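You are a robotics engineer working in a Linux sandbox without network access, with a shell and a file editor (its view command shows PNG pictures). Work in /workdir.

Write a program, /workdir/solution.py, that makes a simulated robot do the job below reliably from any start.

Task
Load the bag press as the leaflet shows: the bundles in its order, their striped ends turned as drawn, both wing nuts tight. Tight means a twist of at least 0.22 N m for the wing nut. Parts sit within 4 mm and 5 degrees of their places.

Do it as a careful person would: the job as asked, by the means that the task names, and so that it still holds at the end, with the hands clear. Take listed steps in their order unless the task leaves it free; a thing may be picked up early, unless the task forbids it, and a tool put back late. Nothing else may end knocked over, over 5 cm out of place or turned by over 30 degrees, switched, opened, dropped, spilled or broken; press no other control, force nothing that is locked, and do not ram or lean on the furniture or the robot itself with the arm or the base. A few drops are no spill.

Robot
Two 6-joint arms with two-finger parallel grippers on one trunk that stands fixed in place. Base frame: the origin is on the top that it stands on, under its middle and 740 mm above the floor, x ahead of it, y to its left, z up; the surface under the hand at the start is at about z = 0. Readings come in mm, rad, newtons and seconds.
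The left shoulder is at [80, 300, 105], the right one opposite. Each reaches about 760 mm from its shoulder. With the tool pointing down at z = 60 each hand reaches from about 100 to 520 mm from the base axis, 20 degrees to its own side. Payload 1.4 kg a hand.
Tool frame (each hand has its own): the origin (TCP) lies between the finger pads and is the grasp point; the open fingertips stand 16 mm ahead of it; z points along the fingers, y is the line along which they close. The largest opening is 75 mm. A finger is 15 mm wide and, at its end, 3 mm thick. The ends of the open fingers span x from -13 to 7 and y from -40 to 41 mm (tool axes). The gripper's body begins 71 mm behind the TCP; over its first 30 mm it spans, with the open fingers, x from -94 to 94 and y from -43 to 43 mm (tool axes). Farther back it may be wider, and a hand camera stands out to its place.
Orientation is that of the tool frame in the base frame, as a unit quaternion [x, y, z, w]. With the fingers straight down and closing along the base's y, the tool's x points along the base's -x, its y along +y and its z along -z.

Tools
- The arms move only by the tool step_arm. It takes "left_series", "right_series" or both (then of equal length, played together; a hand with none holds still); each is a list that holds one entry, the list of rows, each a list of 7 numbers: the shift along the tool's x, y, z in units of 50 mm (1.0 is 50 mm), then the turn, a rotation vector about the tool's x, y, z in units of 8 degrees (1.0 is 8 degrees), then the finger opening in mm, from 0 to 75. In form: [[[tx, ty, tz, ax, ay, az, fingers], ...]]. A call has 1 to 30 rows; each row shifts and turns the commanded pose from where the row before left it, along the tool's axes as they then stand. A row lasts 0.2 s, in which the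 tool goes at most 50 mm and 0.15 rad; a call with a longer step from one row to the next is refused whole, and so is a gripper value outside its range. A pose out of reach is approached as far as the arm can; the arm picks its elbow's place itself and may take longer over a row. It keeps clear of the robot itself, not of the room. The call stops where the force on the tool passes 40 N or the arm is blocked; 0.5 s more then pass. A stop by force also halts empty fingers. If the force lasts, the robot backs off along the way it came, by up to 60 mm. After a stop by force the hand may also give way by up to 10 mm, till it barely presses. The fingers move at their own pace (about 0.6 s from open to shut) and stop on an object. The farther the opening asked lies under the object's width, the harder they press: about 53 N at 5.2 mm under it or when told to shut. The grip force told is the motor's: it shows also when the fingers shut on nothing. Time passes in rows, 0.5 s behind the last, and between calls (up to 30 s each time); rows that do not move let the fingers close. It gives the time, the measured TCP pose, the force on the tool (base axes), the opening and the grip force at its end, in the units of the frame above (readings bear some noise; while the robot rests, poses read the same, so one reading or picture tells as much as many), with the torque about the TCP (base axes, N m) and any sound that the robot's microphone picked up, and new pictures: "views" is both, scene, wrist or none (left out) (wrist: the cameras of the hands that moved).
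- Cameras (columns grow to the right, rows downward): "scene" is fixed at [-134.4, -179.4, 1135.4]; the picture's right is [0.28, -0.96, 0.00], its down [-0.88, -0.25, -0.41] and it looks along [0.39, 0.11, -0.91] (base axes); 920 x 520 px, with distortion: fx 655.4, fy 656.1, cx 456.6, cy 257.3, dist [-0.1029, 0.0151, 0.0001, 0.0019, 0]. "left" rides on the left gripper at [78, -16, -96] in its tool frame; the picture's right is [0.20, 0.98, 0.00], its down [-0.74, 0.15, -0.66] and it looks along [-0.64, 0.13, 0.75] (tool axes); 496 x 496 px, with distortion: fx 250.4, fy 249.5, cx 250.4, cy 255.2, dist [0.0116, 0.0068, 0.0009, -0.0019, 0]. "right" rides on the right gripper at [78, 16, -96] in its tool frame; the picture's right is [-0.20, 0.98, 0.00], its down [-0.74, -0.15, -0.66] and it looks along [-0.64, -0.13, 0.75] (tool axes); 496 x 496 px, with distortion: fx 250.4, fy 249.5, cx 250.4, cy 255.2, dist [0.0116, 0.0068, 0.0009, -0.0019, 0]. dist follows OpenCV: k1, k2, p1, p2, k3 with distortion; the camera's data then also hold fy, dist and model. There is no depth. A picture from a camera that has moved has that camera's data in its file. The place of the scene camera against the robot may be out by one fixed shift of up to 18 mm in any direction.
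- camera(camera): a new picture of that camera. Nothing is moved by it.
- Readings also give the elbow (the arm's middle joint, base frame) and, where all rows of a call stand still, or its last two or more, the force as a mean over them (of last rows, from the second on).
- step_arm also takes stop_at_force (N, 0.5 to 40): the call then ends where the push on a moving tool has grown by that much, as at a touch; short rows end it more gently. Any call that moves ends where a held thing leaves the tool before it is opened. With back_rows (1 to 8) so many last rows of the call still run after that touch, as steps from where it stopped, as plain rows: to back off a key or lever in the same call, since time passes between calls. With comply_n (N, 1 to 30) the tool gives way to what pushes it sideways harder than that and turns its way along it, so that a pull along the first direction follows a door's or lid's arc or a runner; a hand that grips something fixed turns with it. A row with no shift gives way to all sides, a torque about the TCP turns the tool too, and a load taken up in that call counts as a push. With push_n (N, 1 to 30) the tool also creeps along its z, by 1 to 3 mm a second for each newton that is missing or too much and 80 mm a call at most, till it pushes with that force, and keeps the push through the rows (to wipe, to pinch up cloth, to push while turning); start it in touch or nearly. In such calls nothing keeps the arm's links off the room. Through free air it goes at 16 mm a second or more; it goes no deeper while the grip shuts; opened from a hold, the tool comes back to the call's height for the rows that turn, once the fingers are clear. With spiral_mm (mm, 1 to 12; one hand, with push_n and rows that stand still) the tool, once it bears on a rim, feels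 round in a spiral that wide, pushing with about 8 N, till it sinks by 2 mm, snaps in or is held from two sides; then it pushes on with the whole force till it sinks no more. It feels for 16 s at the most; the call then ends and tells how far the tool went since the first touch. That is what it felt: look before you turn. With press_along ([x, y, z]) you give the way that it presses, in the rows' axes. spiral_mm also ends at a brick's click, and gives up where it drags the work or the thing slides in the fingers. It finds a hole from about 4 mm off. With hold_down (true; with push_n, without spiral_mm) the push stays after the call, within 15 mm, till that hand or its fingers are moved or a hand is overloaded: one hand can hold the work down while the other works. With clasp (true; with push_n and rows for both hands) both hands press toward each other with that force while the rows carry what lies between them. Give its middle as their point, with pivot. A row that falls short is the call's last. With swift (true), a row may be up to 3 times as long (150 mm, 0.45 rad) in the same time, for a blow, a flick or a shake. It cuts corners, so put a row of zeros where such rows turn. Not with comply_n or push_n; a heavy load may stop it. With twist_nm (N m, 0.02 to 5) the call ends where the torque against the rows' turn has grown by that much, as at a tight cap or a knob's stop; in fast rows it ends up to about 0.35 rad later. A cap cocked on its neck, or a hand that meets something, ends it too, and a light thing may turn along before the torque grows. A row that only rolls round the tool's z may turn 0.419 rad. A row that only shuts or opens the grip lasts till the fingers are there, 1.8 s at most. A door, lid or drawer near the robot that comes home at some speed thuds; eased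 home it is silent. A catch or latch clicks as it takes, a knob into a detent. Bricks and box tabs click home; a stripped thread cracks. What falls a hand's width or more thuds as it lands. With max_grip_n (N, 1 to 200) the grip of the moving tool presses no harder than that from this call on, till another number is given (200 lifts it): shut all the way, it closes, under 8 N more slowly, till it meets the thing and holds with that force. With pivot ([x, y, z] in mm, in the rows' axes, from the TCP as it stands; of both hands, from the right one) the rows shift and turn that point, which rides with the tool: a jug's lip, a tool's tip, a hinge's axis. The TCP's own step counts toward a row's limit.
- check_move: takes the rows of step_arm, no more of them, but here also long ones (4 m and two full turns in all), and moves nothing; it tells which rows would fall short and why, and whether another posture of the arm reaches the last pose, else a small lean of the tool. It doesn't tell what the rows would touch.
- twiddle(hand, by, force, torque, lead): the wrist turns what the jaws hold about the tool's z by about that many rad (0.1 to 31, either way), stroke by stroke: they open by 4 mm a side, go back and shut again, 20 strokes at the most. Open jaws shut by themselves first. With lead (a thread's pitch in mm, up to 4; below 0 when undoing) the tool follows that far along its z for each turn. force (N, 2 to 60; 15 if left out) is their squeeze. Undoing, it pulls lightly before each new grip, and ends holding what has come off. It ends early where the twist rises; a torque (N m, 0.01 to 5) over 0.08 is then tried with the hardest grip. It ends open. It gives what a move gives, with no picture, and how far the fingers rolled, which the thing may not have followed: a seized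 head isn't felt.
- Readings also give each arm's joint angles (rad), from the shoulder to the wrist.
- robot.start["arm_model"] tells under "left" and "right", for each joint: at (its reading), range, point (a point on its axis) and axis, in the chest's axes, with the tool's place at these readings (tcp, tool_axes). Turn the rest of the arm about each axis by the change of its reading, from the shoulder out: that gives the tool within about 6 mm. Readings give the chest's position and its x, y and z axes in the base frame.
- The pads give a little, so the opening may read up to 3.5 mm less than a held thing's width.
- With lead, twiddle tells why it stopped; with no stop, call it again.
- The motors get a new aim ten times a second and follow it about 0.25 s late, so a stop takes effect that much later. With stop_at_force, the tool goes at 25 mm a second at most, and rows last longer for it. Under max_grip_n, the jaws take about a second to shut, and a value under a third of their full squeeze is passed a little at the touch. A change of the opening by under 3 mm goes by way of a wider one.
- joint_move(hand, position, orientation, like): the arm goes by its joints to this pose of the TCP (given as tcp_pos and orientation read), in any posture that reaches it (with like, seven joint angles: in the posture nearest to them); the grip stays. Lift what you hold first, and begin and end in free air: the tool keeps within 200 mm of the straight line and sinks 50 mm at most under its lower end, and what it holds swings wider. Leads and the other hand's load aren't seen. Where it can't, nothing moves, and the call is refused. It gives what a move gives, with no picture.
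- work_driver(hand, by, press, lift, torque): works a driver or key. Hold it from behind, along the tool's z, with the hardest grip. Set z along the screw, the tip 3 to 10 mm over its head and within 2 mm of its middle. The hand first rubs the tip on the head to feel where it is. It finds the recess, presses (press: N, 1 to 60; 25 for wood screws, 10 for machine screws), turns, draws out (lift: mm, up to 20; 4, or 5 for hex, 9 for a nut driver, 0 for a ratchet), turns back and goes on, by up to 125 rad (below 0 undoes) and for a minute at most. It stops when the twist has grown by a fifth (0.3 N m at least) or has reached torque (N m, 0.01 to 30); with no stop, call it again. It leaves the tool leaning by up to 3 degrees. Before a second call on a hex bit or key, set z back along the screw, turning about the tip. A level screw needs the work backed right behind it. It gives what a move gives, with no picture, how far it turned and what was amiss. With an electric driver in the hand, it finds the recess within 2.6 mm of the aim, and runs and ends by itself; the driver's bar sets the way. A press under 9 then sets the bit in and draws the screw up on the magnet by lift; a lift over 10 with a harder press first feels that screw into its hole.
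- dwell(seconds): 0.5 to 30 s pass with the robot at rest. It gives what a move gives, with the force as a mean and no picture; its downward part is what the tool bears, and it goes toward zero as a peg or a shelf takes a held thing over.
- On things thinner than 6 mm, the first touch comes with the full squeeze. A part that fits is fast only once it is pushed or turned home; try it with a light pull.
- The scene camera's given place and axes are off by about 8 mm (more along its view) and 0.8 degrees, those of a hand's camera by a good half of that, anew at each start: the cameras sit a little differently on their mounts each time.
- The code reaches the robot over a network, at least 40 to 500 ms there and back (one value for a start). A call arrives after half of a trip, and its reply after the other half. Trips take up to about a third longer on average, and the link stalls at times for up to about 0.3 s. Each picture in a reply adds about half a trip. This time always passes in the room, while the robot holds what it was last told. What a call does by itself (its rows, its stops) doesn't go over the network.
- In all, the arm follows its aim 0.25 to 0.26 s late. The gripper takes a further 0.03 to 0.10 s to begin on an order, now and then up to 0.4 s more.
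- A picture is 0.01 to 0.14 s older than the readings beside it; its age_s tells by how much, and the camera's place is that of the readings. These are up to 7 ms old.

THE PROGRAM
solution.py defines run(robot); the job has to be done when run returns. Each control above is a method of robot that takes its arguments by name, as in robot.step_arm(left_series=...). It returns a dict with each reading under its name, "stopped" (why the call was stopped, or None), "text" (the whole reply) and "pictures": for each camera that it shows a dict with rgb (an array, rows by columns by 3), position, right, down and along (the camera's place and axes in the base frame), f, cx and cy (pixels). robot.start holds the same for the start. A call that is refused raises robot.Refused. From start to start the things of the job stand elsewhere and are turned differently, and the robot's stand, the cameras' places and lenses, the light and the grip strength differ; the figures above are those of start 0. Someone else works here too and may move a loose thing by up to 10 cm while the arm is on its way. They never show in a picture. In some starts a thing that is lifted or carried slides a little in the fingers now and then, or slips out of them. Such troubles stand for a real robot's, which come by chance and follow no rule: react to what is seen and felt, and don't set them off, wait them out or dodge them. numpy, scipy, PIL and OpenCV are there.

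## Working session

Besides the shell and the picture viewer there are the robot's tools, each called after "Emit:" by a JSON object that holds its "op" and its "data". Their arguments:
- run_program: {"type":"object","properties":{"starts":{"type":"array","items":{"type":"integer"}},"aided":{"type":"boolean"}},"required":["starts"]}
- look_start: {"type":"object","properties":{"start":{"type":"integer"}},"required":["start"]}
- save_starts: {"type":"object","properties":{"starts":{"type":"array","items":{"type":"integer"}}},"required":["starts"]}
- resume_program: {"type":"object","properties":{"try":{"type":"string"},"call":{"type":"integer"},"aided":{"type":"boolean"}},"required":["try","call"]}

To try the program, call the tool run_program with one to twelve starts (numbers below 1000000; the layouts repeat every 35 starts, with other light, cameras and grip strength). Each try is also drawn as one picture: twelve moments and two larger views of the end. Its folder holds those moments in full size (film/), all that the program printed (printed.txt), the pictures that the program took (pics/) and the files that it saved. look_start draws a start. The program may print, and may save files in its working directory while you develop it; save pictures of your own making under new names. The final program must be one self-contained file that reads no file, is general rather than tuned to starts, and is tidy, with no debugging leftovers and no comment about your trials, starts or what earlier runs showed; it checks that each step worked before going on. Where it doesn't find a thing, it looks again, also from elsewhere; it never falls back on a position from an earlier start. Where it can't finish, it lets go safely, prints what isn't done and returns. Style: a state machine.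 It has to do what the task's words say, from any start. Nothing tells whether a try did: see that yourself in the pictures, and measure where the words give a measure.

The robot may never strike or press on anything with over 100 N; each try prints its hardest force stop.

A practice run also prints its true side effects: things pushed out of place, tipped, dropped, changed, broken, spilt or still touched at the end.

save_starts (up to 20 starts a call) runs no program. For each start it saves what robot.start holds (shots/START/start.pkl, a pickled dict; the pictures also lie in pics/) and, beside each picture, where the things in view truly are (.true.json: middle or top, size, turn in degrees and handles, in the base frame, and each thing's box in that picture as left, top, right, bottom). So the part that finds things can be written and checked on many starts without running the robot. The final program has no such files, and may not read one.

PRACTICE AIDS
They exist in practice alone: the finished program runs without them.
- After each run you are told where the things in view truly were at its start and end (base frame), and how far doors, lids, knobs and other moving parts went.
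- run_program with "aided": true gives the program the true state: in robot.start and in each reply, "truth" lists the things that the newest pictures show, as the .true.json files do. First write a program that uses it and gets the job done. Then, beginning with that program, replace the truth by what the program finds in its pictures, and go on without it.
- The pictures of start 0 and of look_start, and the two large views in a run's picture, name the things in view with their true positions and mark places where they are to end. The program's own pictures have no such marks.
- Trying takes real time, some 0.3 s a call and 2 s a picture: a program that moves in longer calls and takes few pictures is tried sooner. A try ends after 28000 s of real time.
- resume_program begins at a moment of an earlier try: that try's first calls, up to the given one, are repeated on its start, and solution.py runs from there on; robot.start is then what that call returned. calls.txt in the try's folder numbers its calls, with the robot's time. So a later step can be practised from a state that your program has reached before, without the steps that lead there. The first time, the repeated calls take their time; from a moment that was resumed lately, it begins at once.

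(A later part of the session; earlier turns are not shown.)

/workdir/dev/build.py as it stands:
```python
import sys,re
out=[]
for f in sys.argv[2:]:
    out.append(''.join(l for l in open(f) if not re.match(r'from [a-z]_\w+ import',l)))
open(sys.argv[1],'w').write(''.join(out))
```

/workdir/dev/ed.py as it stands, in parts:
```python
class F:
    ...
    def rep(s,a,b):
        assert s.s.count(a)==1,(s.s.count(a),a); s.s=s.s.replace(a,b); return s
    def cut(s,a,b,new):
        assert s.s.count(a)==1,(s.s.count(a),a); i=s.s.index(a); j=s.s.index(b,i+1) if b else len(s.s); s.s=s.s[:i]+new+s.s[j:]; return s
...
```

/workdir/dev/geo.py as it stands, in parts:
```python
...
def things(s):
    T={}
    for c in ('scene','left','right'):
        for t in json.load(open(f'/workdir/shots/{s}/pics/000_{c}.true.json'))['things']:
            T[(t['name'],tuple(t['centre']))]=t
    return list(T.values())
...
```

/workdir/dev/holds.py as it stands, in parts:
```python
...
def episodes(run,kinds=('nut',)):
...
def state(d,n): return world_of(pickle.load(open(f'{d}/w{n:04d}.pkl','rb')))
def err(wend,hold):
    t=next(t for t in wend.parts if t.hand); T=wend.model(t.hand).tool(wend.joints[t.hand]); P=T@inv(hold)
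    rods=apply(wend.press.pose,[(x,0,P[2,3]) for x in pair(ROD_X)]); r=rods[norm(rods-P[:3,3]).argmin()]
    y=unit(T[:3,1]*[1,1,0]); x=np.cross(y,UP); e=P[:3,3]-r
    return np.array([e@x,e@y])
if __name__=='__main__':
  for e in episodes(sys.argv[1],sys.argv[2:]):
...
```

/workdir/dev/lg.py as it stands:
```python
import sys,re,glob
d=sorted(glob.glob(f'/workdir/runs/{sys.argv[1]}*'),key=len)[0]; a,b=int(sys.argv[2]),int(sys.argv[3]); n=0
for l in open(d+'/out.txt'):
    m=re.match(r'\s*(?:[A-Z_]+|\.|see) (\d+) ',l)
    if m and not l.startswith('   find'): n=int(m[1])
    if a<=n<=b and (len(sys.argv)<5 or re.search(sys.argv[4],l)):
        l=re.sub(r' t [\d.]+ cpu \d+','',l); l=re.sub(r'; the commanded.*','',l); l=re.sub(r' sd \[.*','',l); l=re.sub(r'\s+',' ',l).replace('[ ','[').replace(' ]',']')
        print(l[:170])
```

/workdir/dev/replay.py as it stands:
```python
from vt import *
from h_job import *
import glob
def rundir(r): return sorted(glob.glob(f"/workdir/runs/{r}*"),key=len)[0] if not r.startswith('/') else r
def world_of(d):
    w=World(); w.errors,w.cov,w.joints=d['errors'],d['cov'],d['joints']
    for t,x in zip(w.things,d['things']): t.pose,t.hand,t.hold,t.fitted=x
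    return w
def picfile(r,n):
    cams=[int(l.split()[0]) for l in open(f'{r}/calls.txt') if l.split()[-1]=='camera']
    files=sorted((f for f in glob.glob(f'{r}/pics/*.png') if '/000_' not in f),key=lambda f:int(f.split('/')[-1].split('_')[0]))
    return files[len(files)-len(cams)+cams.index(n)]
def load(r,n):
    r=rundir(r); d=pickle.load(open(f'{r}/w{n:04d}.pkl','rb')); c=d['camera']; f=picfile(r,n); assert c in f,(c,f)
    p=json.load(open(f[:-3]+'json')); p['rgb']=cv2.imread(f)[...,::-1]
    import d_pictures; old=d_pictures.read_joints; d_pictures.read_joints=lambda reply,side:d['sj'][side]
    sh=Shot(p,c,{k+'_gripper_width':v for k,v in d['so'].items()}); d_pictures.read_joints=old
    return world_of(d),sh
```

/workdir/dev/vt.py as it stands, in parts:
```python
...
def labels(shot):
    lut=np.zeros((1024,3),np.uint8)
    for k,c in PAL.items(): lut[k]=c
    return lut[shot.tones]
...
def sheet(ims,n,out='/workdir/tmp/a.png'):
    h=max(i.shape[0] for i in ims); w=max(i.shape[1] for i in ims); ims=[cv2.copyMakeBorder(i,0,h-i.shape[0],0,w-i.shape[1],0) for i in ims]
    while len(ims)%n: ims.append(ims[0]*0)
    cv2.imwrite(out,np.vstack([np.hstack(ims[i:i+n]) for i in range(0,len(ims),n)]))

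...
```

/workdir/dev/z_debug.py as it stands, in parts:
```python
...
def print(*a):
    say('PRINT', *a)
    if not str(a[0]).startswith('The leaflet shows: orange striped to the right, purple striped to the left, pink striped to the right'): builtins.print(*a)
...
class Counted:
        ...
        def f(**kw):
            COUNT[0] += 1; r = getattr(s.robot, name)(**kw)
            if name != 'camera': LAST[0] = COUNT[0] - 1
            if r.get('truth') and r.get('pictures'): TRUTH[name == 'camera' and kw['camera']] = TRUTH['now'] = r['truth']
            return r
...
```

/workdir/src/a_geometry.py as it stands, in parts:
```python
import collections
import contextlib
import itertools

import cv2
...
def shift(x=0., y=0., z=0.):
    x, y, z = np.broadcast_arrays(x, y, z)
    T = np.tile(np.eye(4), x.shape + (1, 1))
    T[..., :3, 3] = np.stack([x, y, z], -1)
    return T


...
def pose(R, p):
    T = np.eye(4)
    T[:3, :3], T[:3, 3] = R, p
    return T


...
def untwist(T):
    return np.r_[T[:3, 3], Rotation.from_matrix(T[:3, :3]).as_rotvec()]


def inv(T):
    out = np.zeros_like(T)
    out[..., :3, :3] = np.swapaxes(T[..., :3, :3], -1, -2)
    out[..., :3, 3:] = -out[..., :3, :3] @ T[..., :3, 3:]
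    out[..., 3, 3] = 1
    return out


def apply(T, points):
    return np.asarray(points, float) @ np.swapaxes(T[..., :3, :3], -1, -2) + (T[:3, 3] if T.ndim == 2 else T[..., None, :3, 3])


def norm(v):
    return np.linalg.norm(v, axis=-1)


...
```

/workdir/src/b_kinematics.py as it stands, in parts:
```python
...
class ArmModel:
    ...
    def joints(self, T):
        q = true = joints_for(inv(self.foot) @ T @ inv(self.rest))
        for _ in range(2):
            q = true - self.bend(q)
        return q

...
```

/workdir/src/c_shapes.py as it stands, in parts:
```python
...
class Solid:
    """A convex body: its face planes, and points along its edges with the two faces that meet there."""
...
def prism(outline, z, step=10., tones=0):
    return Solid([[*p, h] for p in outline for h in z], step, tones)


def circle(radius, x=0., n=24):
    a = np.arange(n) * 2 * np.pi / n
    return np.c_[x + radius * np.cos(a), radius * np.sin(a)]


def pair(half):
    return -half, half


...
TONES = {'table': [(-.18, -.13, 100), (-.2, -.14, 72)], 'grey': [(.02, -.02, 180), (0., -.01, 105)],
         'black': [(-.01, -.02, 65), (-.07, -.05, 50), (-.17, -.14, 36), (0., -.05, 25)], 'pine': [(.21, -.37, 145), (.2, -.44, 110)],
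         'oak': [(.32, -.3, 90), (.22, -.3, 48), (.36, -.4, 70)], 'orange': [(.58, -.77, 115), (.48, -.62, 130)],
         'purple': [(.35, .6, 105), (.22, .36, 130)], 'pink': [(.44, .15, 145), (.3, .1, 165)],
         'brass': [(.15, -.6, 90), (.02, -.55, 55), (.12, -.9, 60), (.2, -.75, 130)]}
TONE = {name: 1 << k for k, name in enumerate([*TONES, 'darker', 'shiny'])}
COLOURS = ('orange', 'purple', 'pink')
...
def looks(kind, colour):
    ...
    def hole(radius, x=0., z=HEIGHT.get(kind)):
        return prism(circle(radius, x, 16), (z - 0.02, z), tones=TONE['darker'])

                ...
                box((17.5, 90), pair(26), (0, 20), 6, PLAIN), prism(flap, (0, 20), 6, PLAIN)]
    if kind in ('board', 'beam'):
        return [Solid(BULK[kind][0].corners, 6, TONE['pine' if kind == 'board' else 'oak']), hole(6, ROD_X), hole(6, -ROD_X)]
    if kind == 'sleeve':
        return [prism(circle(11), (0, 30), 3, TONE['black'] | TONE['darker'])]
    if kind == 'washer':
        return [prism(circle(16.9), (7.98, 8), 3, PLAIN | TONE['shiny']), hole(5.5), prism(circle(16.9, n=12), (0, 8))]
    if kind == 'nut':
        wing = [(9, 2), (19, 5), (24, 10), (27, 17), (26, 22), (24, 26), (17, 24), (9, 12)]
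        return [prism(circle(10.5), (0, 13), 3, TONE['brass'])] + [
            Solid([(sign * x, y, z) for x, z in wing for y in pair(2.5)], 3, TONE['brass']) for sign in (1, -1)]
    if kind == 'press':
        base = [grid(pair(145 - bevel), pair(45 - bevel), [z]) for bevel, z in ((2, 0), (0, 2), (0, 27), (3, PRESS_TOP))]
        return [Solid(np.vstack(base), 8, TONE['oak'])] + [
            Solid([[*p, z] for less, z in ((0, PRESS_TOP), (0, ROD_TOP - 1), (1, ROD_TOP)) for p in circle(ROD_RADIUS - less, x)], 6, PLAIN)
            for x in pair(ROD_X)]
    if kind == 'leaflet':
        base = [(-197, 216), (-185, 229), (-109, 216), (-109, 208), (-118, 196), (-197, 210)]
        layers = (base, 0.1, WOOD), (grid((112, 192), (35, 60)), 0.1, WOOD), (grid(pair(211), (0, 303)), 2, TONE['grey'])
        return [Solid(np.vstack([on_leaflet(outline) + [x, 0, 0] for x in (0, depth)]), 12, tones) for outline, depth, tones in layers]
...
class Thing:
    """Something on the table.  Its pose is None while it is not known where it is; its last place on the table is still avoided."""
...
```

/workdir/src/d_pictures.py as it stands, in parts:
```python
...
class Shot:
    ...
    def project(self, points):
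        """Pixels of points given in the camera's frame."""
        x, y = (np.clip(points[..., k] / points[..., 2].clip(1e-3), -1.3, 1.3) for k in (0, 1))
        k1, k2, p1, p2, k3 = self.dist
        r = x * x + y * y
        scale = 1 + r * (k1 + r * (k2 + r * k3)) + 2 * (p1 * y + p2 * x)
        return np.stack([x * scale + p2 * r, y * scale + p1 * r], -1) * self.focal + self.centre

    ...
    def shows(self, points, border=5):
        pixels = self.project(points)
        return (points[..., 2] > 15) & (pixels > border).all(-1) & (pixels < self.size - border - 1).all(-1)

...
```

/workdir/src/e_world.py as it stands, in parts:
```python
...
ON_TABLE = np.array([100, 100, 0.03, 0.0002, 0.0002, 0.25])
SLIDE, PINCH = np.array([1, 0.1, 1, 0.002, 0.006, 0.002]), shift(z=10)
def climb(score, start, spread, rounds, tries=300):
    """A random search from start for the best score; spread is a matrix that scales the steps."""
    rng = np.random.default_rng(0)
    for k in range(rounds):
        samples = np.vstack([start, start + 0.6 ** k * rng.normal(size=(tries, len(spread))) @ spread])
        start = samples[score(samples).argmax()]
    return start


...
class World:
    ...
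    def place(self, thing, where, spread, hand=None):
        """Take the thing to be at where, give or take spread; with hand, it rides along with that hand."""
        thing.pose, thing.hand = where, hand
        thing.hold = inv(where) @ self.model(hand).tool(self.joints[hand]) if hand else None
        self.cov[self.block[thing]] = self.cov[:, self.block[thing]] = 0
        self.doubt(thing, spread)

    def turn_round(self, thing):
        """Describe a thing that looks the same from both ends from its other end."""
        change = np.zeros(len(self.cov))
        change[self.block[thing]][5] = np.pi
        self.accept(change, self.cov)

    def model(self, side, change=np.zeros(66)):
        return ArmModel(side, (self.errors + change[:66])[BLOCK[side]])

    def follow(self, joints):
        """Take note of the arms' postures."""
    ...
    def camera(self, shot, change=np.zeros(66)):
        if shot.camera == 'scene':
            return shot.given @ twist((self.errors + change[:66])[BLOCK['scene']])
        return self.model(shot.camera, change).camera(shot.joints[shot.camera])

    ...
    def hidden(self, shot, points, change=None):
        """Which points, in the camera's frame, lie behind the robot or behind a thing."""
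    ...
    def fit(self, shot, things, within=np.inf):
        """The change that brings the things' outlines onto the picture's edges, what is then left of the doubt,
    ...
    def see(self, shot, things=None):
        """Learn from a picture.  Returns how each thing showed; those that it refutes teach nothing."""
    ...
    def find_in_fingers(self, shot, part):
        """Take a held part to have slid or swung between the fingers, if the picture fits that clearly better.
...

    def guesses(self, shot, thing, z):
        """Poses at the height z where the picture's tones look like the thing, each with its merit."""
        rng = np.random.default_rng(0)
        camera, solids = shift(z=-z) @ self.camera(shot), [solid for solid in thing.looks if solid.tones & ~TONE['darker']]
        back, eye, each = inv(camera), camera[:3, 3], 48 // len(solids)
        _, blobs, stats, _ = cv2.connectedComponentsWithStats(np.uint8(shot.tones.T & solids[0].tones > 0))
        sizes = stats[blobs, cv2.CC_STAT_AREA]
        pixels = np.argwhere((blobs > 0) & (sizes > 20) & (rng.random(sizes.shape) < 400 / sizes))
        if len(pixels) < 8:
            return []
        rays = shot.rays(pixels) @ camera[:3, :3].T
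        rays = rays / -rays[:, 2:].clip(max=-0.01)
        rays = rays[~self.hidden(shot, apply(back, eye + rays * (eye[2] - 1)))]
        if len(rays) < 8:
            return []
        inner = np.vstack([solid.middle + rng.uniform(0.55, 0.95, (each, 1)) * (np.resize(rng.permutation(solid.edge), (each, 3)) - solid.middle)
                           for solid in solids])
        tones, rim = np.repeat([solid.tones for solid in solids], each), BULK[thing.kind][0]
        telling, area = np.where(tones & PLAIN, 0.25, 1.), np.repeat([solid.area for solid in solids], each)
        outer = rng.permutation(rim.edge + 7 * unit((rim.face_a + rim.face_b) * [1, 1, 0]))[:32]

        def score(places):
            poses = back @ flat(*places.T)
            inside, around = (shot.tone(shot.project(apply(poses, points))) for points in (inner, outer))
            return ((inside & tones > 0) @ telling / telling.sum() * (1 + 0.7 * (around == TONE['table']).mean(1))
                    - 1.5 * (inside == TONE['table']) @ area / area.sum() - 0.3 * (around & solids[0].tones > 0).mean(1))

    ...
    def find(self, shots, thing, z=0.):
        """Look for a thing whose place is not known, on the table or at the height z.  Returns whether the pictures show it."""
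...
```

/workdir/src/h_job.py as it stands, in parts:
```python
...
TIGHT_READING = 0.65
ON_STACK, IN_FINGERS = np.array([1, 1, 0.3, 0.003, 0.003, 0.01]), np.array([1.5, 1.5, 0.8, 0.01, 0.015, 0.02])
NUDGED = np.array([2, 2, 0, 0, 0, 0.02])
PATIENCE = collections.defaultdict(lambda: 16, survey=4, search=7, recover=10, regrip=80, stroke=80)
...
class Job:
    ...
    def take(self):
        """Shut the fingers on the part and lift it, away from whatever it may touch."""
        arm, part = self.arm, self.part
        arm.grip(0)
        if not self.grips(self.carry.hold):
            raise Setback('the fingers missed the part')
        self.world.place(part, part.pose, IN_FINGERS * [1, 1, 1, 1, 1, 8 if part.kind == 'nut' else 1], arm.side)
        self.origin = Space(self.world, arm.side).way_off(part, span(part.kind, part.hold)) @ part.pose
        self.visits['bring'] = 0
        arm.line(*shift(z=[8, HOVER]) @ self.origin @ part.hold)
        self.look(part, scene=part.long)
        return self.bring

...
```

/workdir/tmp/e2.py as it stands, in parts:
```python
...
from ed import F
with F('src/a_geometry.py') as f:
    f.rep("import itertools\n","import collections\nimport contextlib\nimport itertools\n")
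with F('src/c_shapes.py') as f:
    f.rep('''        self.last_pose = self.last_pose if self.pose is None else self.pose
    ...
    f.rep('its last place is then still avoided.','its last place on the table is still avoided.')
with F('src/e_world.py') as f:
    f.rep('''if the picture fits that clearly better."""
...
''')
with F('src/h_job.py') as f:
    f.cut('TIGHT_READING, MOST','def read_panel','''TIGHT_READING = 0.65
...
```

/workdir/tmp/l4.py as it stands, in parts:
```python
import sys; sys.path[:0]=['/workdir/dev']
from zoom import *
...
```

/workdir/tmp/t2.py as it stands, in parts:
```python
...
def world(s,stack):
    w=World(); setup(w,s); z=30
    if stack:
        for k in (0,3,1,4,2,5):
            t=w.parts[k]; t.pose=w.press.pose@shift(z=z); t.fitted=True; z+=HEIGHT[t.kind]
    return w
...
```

```bash
cd /workdir && export OMP_NUM_THREADS=1; cat > tmp/e.py <<'E'
import sys; sys.path[:0]=['/workdir/dev']
from ed import F
with F('src/c_shapes.py') as f:
    f.cut("        wing = [(9, 2)","    if kind == 'press':",'''        wing = [(9, 2), (19.3, 5.5), (24, 10.8), (26.8, 15.5), (25.4, 22.8), (23, 25.3), (16.2, 25), (9, 11.8)]
        return [prism(circle(10.5), (0, 13.8), 3, TONE['brass']), hole(5.2, z=13.8)] + [
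            Solid([(sign * x, y, z) for x, z in wing for y in pair(2.3)], 3, TONE['brass']) for sign in (1, -1)]
''')
with F('src/e_world.py') as f:
    f.rep('''    def turn_round(self, thing):''','''    def pinch(self, part, hand):
        """The fingers have shut on the part.  A small one they have drawn to their middle."""
        tool = self.model(hand).tool(self.joints[hand])
        if part.long:
            self.place(part, part.pose, [1.5, 1.5, 0.8, 0.01, 0.015, 0.02], hand)
        else:
            aside = (part.pose[:3, 3] - tool[:3, 3]) @ tool[:3, 1] * tool[:3, 1]
            self.place(part, shift(*-aside) @ part.pose, [0.5, 0.5, 0.4, 0.002, 0.002, 0.1], hand)

    def turn_round(self, thing):''')
with F('src/h_job.py') as f:
    f.rep('''        self.world.place(part, part.pose, IN_FINGERS * [1, 1, 1, 1, 1, 8 if part.kind == 'nut' else 1], arm.side)
''','''        self.world.pinch(part, arm.side)
''')
    f.rep('''ON_STACK, IN_FINGERS = np.array([1, 1, 0.3, 0.003, 0.003, 0.01]), np.array([1.5, 1.5, 0.8, 0.01, 0.015, 0.02])
NUDGED = np.array([2, 2, 0, 0, 0, 0.02])''','''ON_STACK, NUDGED = np.array([1, 1, 0.3, 0.003, 0.003, 0.01]), np.array([2, 2, 0, 0, 0, 0.02])''')
E
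python tmp/e.py; cat > dev/rehold.py <<'E'
from holds import *
def rerun(e,show=False):
    d=e['dir']; w1=state(d,e['looks'][0]); t1=next(t for t in w1.parts if t.hand); k=w1.things.index(t1); side=t1.hand
    w,sh=load(d,e['take']); t=w.things[k]; w.see(sh); w.pinch(t,side); hold=h0=t.hold; b=w.block[t]; C=w.cov[b,b].copy(); F=[]
    for n in e['looks']:
        w,sh=load(d,n); t=w.things[k]; w.cov[b]=w.cov[:,b]=0; w.cov[b,b]=C; t.hold=hold; w.follow(sh.joints)
        w.find_in_fingers(sh,t); s=abs(t.hold-hold).max()>1e-6; F.append('%d%s'%(10*w.see(sh)[t].found-.01,'*'*int(s))); hold=t.hold; C=w.cov[b,b].copy()
    a,z=err(w,h0),err(w,hold)
    print(d[-7:],e['take'],e['kind'][:3],a.round(1),z.round(1),(untwist(inv(h0@PINCH)@hold@PINCH)*[1,1,1,57,57,57]).round(1),''.join(F)); return np.r_[a,z]
if __name__=='__main__':
    for kind in sys.argv[2:]:
        R=np.array([rerun(e) for e in episodes(sys.argv[1],[kind])]); print('rms',np.sqrt((R.clip(-3,3)**2).mean(0)))
E
cd dev; python rehold.py 034 nut washer > ../tmp/r1.txt & python rehold.py 034 sleeve > ../tmp/r2.txt; wait; cat ../tmp/r1.txt ../tmp/r2.txt | tr -s ' '
```

```text
start20 518 nut [0.2 0.3] [-0.1 0.4] [-0.4 -0.1 0.1 -0.2 -0. -0.4] 9999
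start20 552 nut [-0.4 -0.1] [-0.3 0.2] [ 0.5 -0.2 0.8 -0.1 -0.2 -0.3] 988888888998
start24 480 nut [0.6 0.2] [0.7 0. ] [ 0.2 0.1 0. 0.4 -0.4 0.6] 945555675666677
start24 644 nut [0.1 0.2] [-0. 0.2] [ 0.1 0.1 0.6 -0.3 0. -1. ] 9989
start29 880 nut [-1. 0.1] [-0.6 -0. ] [ 0.4 0.1 0.1 0.1 -0. 0.5] 9999
start29 970 nut [-0.6 -0.7] [-0.7 -0.7] [-0.2 0.1 -0.2 -0.8 -0.1 -1.4] 9888
start32 596 nut [-0.1 0.5] [-0.1 0.2] [ 0.3 0.3 0.9 0.2 -0. 0.6] 9898
start32 639 nut [ 0.7 -0.3] [-0.1 -0.1] [-0.6 -0.1 0.7 -0.4 0. -1.2] 9888888888877
_start6 675 nut [ 0. -0.3] [ 0. -0.1] [ 0. -0.2 0. 0.5 -0.1 1.1] 88877
_start6 717 nut [-0.5 -0.5] [-0.1 -0.1] [ 1. -0.4 1.1 0.3 -0. 0.6] 9988
rms [0.52 0.37 0.4 0.28]
start20 417 was [-0.8 -0.3] [-0.9 -0.4] [ 0.1 0.1 1. -0. 0.1 0. ] 89998
start20 445 was [ 0.1 -0.3] [-0.4 -0.3] [-0.3 -0. 0.8 -0. 0.1 0. ] 988998
start24 391 was [0.3 0.4] [-0. 0.6] [-0.3 -0.3 0.3 0. 0.1 -0. ] 99899
start24 425 was [-0.1 0.2] [-0.3 0.4] [-0.9 -0.1 1.8 -0. 0.1 -0. ] 99999
start29 587 was [ 0.6 -0.3] [ 0.4 -0. ] [ 0.3 -0.2 0.9 -0. 0.1 0. ] 899998
start29 624 was [-0.5 -0.3] [-0.5 -0.3] [-0.7 0. 1.6 0. 0. 0. ] 99999
start32 504 was [-0.1 0.8] [-0.2 0.2] [ 0.2 0.5 1.2 -0. 0.2 0. ] 999998
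start32 543 was [-0.2 0.9] [-0.3 0.5] [-0. 0.4 0.1 -0. 0. 0. ] 9999999
_start4 483 was [0.5 0. ] [ 0.5 -0.1] [ 0.1 0.1 0.4 -0. -0. 0. ] 98877
_start6 484 was [16.7 -0.5] [17.4 -0.9] [ 5.2 0.4 -2.3 -0.2 -28.4 0.3] 879*999799999999*
_start6 623 was [-0.1 -0.6] [-0.9 -0.3] [-0.5 -0.3 1.3 0. 0.2 -0. ] 999999
rms [0.99 0.48 1.03 0.43]
_start2 344 sle [-2.3 0.8] [-0. 0.5] [ 2.6 0.3 0.9 0. 0.1 -0. ] 8778799
start20 332 sle [0.4 0.7] [0.8 0.7] [ 0.6 -0. 0.6 -0. 0. 0. ] 79899
start20 382 sle [-1. 0.2] [-0.4 0.2] [ 0.8 -0. 0.3 0. 0. -0. ] 99999
start24 323 sle [-0.6 -0.2] [ 0.1 -0.1] [ 0.4 -0.1 -0.5 0. 0. -0. ] 99989
start24 357 sle [0.6 0.8] [-0. 0.9] [-1.1 -0.1 -0.9 0. 0. -0. ] 99999
start29 349 sle [-0. 0.4] [0.1 0.6] [ 0.4 -0.2 0.8 -0. -0. 0. ] 99988
start29 403 sle [-0.1 -0.8] [ 0.4 -0.6] [ 0.5 -0.1 0.1 0. 0. -0. ] 99999
_start3 373 sle [-0.8 -1.2] [-0.6 -1.1] [ 0.3 -0.1 0. 0. 0. -0. ] 99989
start32 387 sle [0.2 1.1] [0.2 0.6] [-0.4 0.6 -1. 0. 0. -0. ] 99999
start32 443 sle [0.3 0.1] [0.4 0.1] [ 0.1 0.1 0. -0. 0.1 0. ] 99999
_start4 385 sle [-1.1 1.2] [0.1 1. ] [ 1.2 0.2 -0.1 0. 0. -0. ] 99977
_start4 421 sle [-0.5 -0.9] [-0.2 -1. ] [ 0. 0. -1. -0. 0. 0.] 89999
_start6 368 sle [ 1.4 -0.4] [0.8 0. ] [-0.3 -0.4 1. 0. 0. -0. ] 99899
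_start6 402 sle [-0.1 0.5] [-0.4 0.9] [-0.3 -0.4 0.3 0. 0. -0. ] 99999
rms [0.89 0.77 0.4 0.7 ]
```

```bash
cd /workdir/dev && export OMP_NUM_THREADS=1; python lg.py 034_start2 640 670 '^[A-Z]|find sleeve 1 \[|carry' | cut -c1-120; cat > ../tmp/l5.py <<'E'
import sys; sys.path[:0]=['/workdir/dev']
from replay import *
ims=[]
for r,rel,upto in (('034_start2',(52,56),52),('034_start3',(-29,57),50)):
    d=rundir(r); wl=world_of(pickle.load(open(sorted(glob.glob(d+'/s0*.pkl'))[0],'rb')))
    for f in sorted(glob.glob(d+'/w*.pkl')):
        n=int(f[-8:-4])
        if n>upto: break
        w,sh=load(r,n); w.errors=wl.errors; 
        for a,b in zip(w.things,wl.things): a.pose=b.pose
        w.cov=wl.cov; w.follow(sh.joints); t=next(t for t in w.parts if t.kind=='sleeve' and t.pose is None)
        P=w.press.pose@shift(*rel); c=apply(inv(w.camera(sh))@P,[[0,0,29]])
        if not sh.shows(c)[0] or w.hidden(sh,c)[0]: continue
        g=w.guesses(sh,t,0.); u=sh.project(c)[0]
        w.place(t,P,ON_TABLE*[.03,.03,1,1,1,1]); s=w.fit(sh,[t],within=3.)[2][0]; t.pose=None
        print(r[-1],n,[(round(m,2),int(norm(p[:2,3]-P[:2,3]))) for m,p in g],'%d %.2f %.2f'%(s.length,s.found,s.bare))
        im=cv2.getRectSubPix((255*(np.clip(sh.rgb[...,::-1],0,255)/255)**.7).astype(np.uint8),(70,70),tuple(map(float,u)))
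        lb=cv2.getRectSubPix(labels(sh),(70,70),tuple(map(float,u.round())))
        im=cv2.resize(np.vstack([im,lb]),None,fx=2,fy=2); cv2.putText(im,str(n),(3,14),0,.5,(0,255,255)); ims.append(im)
sheet(ims[:16],8)
E
python ../tmp/l5.py
```

```text
PLAN 647 
SEARCH 647 
 find sleeve 1 [386.7 -51.3] 
PLAN 661 
APPROACH 661 sleeve [386.7 -51.3 0.] rel [51.4 56.4 -0.1 0. 0. 83.9] true [386.0, -52.0, 15.0] 147.0 0 0.0 
 carry right False [-5.3 0.9 -35.4 -9.6 4.8 -9.6] [460. -105. 0.] roll 0 
PLAN 664 
GIVE_UP 664 
PRINT Not done: fit the right sleeve, fit the left washer, fit the right washer, fit the left nut, fit the right nut, ti
2 3 [(np.float64(1.61), 299)] 27 0.77 0.00
2 6 [] 47 0.92 0.00
2 8 [(np.float64(1.61), 297)] 58 0.91 0.00
2 12 [(np.float64(1.57), 300)] 32 0.78 0.00
2 16 [(np.float64(1.57), 300)] 62 0.94 0.00
2 18 [] 54 0.89 0.00
2 22 [(np.float64(1.48), 304), (np.float64(1.48), 311)] 48 0.92 0.00
2 29 [] 78 0.97 0.00
2 31 [] 65 0.92 0.00
2 33 [(np.float64(1.52), 281)] 32 0.81 0.00
2 38 [(np.float64(1.61), 297)] 51 0.90 0.00
2 40 [(np.float64(1.54), 302), (np.float64(1.48), 309)] 35 0.71 0.00
2 42 [] 55 0.93 0.00
2 44 [] 123 0.87 0.00Traceback (most recent call last):
  File "/workdir/dev/../tmp/l5.py", line 11, in <module>
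    w.cov=wl.cov; w.follow(sh.joints); t=next(t for t in w.parts if t.kind=='sleeve' and t.pose is None)
                                         ~~~~^^^^^^^^^^^^^^^^^^^^^^^^^^^^^^^^^^^^^^^^^^^^^^^^^^^^^^^^^^^
StopIteration
```

View /workdir/tmp/a.png

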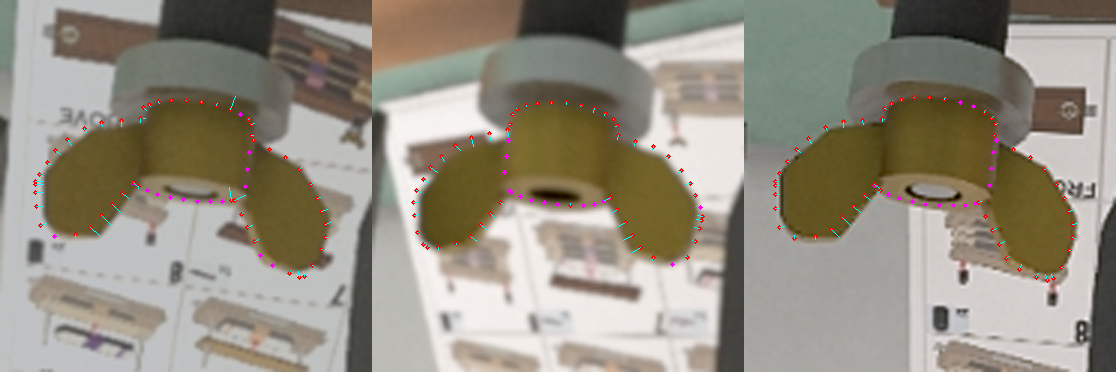

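```bash
cd /workdir && export OMP_NUM_THREADS=1; cat > dev/t_find.py <<'E'
from replay import *
import copy
EXTRA={'034_start2':(52,56),'034_start3':(-29,57)}
res=collections.Counter(); notes=[]
for r in sys.argv[1:]:
    d=rundir(r); snap=sorted(glob.glob(d+'/s0*.pkl'))[0]; upto=int(snap[-8:-4])
    for f in sorted(glob.glob(d+'/w*.pkl'))[::2]:
        n=int(f[-8:-4])
        if n>upto: break
        _,sh=load(r,n)
        def fresh():
            w=world_of(pickle.load(open(snap,'rb'))); w.follow(sh.joints)
            for t in w.parts:
                if t.kind=='sleeve' and t.pose is None and r in EXTRA: w.place(t,w.press.pose@shift(*EXTRA[r]),ON_TABLE*[.01,.01,1,1,1,1])
            return w
        S=fresh().see(sh); S=list(S.values())
        for k in (1,4,9,10,11,12,13,14):
            w=fresh(); t=w.things[k]; P=t.pose
            if P is None or not S[k].confirmed or (k<9 and n%3): continue
            t.pose=None; ok=w.find([sh],t); key=t.kind if k<13 or not(r in EXTRA and norm(apply(inv(w.press.pose),P[:3,3])[:2]-EXTRA[r])<5) else 'tight'
            res[key,'miss' if not ok else 'ok' if norm(t.pose[:3,3]-P[:3,3])<6 else 'WRONG']+=1
        for k in (9,11,13):
            w=fresh(); t=w.things[k]
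            if any(x.pose is None for x in w.parts if x.kind==t.kind): continue
            x=Thing(t.kind); j=w.things.index(w.things[8]); w.block[x]=w.block[w.things[j]]; old=w.things[j]; w.things[j]=x
            if old.pose is not None: w.block[old]=w.block[x]; w.things.append(old)
            if w.find([sh],x): res[t.kind,'PHANTOM']+=1; notes.append((r[-3:],n,t.kind,x.pose[:2,3].round().tolist()))
print(sorted(res.items())); print(notes[:12])
E
cd dev; run(){ python t_find.py 034_start2 034_start4 034_start20 034_start29 > ../tmp/r1.txt 2>&1 & python t_find.py 034_start3 034_start6 034_start24 034_start32 > ../tmp/r2.txt 2>&1; wait; cat ../tmp/r1.txt ../tmp/r2.txt | tr -d "'(),"; }; time run
cat > ../tmp/e.py <<'E'
import sys; sys.path[:0]=['/workdir/dev']
from ed import F
with F('src/a_geometry.py') as f: f.rep('import contextlib\n','import contextlib\nimport copy\n')
with F('src/c_shapes.py') as f: f.rep("[*TONES, 'darker', 'shiny']","[*TONES, 'darker', 'shiny', 'known']")
with F('src/e_world.py') as f:
    f.rep('''    def guesses(self, shot, thing, z):''','''    def blanked(self, shot):
        """The picture with the things whose places are known marked as such in its tones."""
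        shot, known = copy.copy(shot), [thing for thing in self.things if thing.pose is not None]
        shot.tones = shot.tones.copy()
        for thing in known:
            for solid in thing.looks:
                points = apply(inv(self.camera(shot)) @ thing.pose, solid.points)
                if (ahead := points[:, 2] > 15).any():
                    cv2.fillConvexPoly(shot.tones, cv2.convexHull(np.int32(shot.project(points[ahead]).round())), TONE['known'])
        return shot

    def guesses(self, shot, thing, z):''')
    f.rep('''        rng = np.random.default_rng(0)
        camera, solids''','''        rng, shot = np.random.default_rng(0), shot if z else self.blanked(shot)
        camera, solids''')
    f.rep("eye + rays * (eye[2] - 1)))]","eye + rays * (eye[2] - solids[0].middle[2])))]")
    f.rep('''            return ((inside & tones > 0) @ telling / telling.sum() * (1 + 0.7 * (around == TONE['table']).mean(1))
''','''            shown = np.maximum((inside != TONE['known']) @ telling, (0.8 if thing.long else 0.55) * telling.sum())
            return ((inside & tones > 0) @ telling / shown * (1 + 0.7 * np.isin(around, (TONE['table'], TONE['known'])).mean(1))
''')
E
python ../tmp/e.py; run
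```

```text
[board WRONG 4 board miss 2 board ok 7 bundle miss 4 bundle ok 3 nut WRONG 2 nut miss 4 nut ok 45 sleeve miss 10 sleeve ok 29 tight WRONG 2 tight miss 6 washer miss 2 washer ok 28]
[]
[board WRONG 2 board miss 3 board ok 7 bundle ok 5 nut PHANTOM 2 nut WRONG 1 nut miss 6 nut ok 44 sleeve miss 4 sleeve ok 27 tight miss 7 washer WRONG 1 washer miss 13 washer ok 23]
[rt3 42 nut [98.0 -609.0] rt6 44 nut [378.0 -49.0]]
[board WRONG 3 board miss 2 board ok 8 bundle miss 4 bundle ok 3 nut WRONG 1 nut miss 2 nut ok 48 sleeve miss 3 sleeve ok 36 tight miss 3 tight ok 5 washer PHANTOM 4 washer WRONG 1 washer miss 1 washer ok 28]
[rt2 8 washer [792.0 -468.0] rt2 31 washer [559.0 346.0] rt2 40 washer [920.0 337.0] t29 8 washer [741.0 -303.0]]
[board WRONG 2 board miss 2 board ok 8 bundle ok 5 nut PHANTOM 1 nut WRONG 1 nut miss 6 nut ok 44 sleeve PHANTOM 1 sleeve miss 3 sleeve ok 28 tight miss 2 tight ok 5 washer PHANTOM 5 washer WRONG 6 washer miss 6 washer ok 25]
[rt3 42 nut [98.0 -609.0] rt6 40 washer [711.0 360.0] t24 3 sleeve [657.0 535.0] t24 11 washer [748.0 551.0] t24 34 washer [323.0 378.0] t32 25 washer [780.0 476.0] t32 29 washer [542.0 217.0]]
real	2m11.853s
user	4m7.080s
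sys	0m6.329s
```

```bash
cd /workdir && ls && wc -l src/*.py && cat dev/mk.sh && ls dev runs | head -120
```

```text
__pycache__
dev
pics
runs
shots
solution.py
src
start0
tmp
  113 src/a_geometry.py
  107 src/b_kinematics.py
  202 src/c_shapes.py
   82 src/d_pictures.py
  325 src/e_world.py
  279 src/f_planning.py
  117 src/g_arms.py
  586 src/h_job.py
 1811 total
#!/bin/bash
# mk.sh [final | resume RUN/sNNNN.pkl [extra.py] | extra.py]: build solution.py
cd /workdir
if [ "$1" = final ]; then python dev/build.py solution.py src/[a-h]_*.py
elif [ "$1" = resume ]; then
python - "$2" > tmp/resume.py <<'P'
import sys,base64,zlib,re
print('RESUME = (%d, %r)' % (int(re.search(r's(\d+)\.pkl',sys.argv[1])[1]), base64.b64encode(zlib.compress(open(sys.argv[1],'rb').read())).decode()))
P
python dev/build.py solution.py src/[a-h]_*.py dev/z_debug.py tmp/resume.py "${@:3}"
else python dev/build.py solution.py src/[a-h]_*.py dev/z_debug.py "$@"; fi
python -m py_compile solution.py && wc -l solution.py
dev:
ba.py
build.py
cal0.py
crop.py
draw.py
ed.py
errm.py
errm2.py
ex1.py
ex2.py
ex3.py
ex_common.py
fake.py
fakeall.sh
fitnut.py
geo.py
gt.py
hand.py
held.py
holds.py
kin.py
lastcmd.py
layout.py
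lg.py
mk.sh
mont.py
ov.py
rehold.py
replay.py
summ.py
t_cal.py
t_col.py
t_col2.py
t_crop.py
t_find.py
t_fing.py
t_lab.py
t_leaf.py
t_leaf2.py
t_plan.py
t_read.py
t_res.py
t_scene.py
vis0.py
vis1.py
vt.py
x1.py
x10.py
x11.py
x12.py
x13.py
x2.py
x3.py
x4.py
x5.py
x6.py
x7.py
x8.py
x9.py
xc.py
z_debug.py
zoom.py

runs:
002_start1
004_start0
005_start0
005_start1
005_start12
005_start3
006_start1
007_start0
008_start0
009_start0
010_start0
011_start0
012_start0
013_start0
014_start0
015_start0
016_start0
017_start0
018_start0
019_start0
020_start0
021_start0
022_start0
023_start0
024_start0
025_start0
026_start0
027_start0
028_start0
029_start0
029_start1
029_start2
029_start3
030_start1
030_start2
030_start20
030_start3
030_start4
030_start6
031_start2
032_start2
033_start2
034_start2
034_start20
034_start24
034_start29
034_start3
034_start32
034_start4
034_start6
```

```bash
cd /workdir && cat src/d_pictures.py
```

```text
from c_shapes import *
# ------------------------------------------------------------------------------------------
# Pictures.  Each pixel gets one of TONES by its log(red / green), log(blue / green) and brightness.
# ------------------------------------------------------------------------------------------

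TABLE_RGB = np.float32([95, 115, 101])


def chroma(rgb, blur):
    smooth = cv2.GaussianBlur(rgb, (0, 0), blur) + 2
    return np.log(smooth[..., 0] / smooth[..., 1]), np.log(smooth[..., 2] / smooth[..., 1]), smooth.mean(2)


class Shot:
    """One picture, balanced on the table's green, with the arms' readings beside it."""

    def __init__(self, picture, camera, reply):
        self.camera, self.dist = camera, np.array(picture['dist'], float)
        self.focal, self.centre = np.array([picture['f'], picture['fy']]), np.array([picture['cx'], picture['cy']])
        axes = np.array([picture['right'], picture['down'], picture['along']]).T
        self.given = pose(Rotation.from_matrix(axes).as_matrix(), picture['position'])
        self.joints = {side: read_joints(reply, side) for side in SIDES}
        self.opening = {side: reply[side + '_gripper_width'] for side in SIDES}
        rgb = np.float32(picture['rgb'])
        red, blue, light = chroma(rgb, 1.)
        green = (red + blue < -0.22) & (red < -0.07) & (blue > -0.4) & (light > 30)
        self.rgb = rgb * (TABLE_RGB / np.median(rgb[green], 0)) if green.sum() > 500 else rgb
        self.size = np.array(rgb.shape[1::-1])
        red, blue, light = chroma(self.rgb, 0.8)
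        light = np.log(light)
        misfit = [np.min([(red - a) ** 2 + 0.5 * (blue - b) ** 2 + 0.03 * (light - np.float32(np.log(c))) ** 2 for a, b, c in samples], 0)
                  for samples in TONES.values()]
        self.tones = (1 << np.argmin(misfit, 0)).astype(np.uint16)
        self.tones[[0, -1]] = self.tones[:, [0, -1]] = 0

    def project(self, points):
        """Pixels of points given in the camera's frame."""
        x, y = (np.clip(points[..., k] / points[..., 2].clip(1e-3), -1.3, 1.3) for k in (0, 1))
        k1, k2, p1, p2, k3 = self.dist
        r = x * x + y * y
        scale = 1 + r * (k1 + r * (k2 + r * k3)) + 2 * (p1 * y + p2 * x)
        return np.stack([x * scale + p2 * r, y * scale + p1 * r], -1) * self.focal + self.centre

    def rays(self, pixels):
        flat_pixels = cv2.undistortPoints(((pixels - self.centre) / self.focal)[:, None], np.eye(3), self.dist)[:, 0]
        return np.c_[flat_pixels, np.ones(len(pixels))]

    def shows(self, points, border=5):
        pixels = self.project(points)
        return (points[..., 2] > 15) & (pixels > border).all(-1) & (pixels < self.size - border - 1).all(-1)

    def tone(self, pixels):
        """The tones at pixels; 0 outside the picture."""
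        index = (pixels + 0.5).astype(int).clip(0, self.size - 1)
        return self.tones[index[..., 1], index[..., 0]]

    def colour(self, pixels):
        return cv2.remap(self.rgb, np.float32(pixels), None, cv2.INTER_LINEAR, borderMode=cv2.BORDER_REPLICATE)

    def find_edges(self, pixels, normals, tones, reach):
        """How far out along each normal lies an edge with the given tones on its inner side; NaN for none."""
        steps = int(2 * min(2.5 * reach.max(), 30)) + 4
        offsets = np.arange(-steps, steps + 1) / 2
        line = pixels[:, None] + offsets[:, None] * normals[:, None]
        aside = normals[:, None, ::-1] * [1, -1]
        profile = sum(self.colour(line + k * aside) for k in (-1, 0, 1)) / 3
        contrast = norm(profile[:, 6:-2] - profile[:, 2:-6])
        seen, light, tones = self.tone(line), profile.sum(2), tones[:, None]
        inner, outer = seen[:, :-8], seen[:, 8:]
        darker = light[:, :-8] < 0.8 * light[:, 8:]
        fits = (inner & np.where(tones & WOOD, WOOD | TONE['brass'], tones) > 0) & (outer & tones == 0)
        fits |= (tones & TONE['darker'] > 0) & darker & ((inner & tones > 0) | (tones == TONE['darker']))
        fits |= (tones & TONE['shiny'] > 0) & (inner != TONE['table']) & ~(darker & (outer == TONE['table']))
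        fits &= (inner > 0) & (outer > 0) & (contrast > 10) & (abs(offsets[4:-4]) < 2.5 * reach[:, None])
        merit = (fits * np.minimum(contrast, 50) * np.exp(-0.5 * (offsets[4:-4] / reach[:, None]) ** 2))[:, 1:-1]
        before, here, after = contrast[:, :-2], contrast[:, 1:-1], contrast[:, 2:]
        merit *= (here >= before) & (here >= after)
        best = np.arange(len(pixels)), merit.argmax(1)
        fine = 0.25 * (before - after)[best] / np.minimum((before - 2 * here + after)[best], -1e-6)
        return np.where(merit[best] > 0, offsets[5:-5][best[1]] + fine, np.nan)
```

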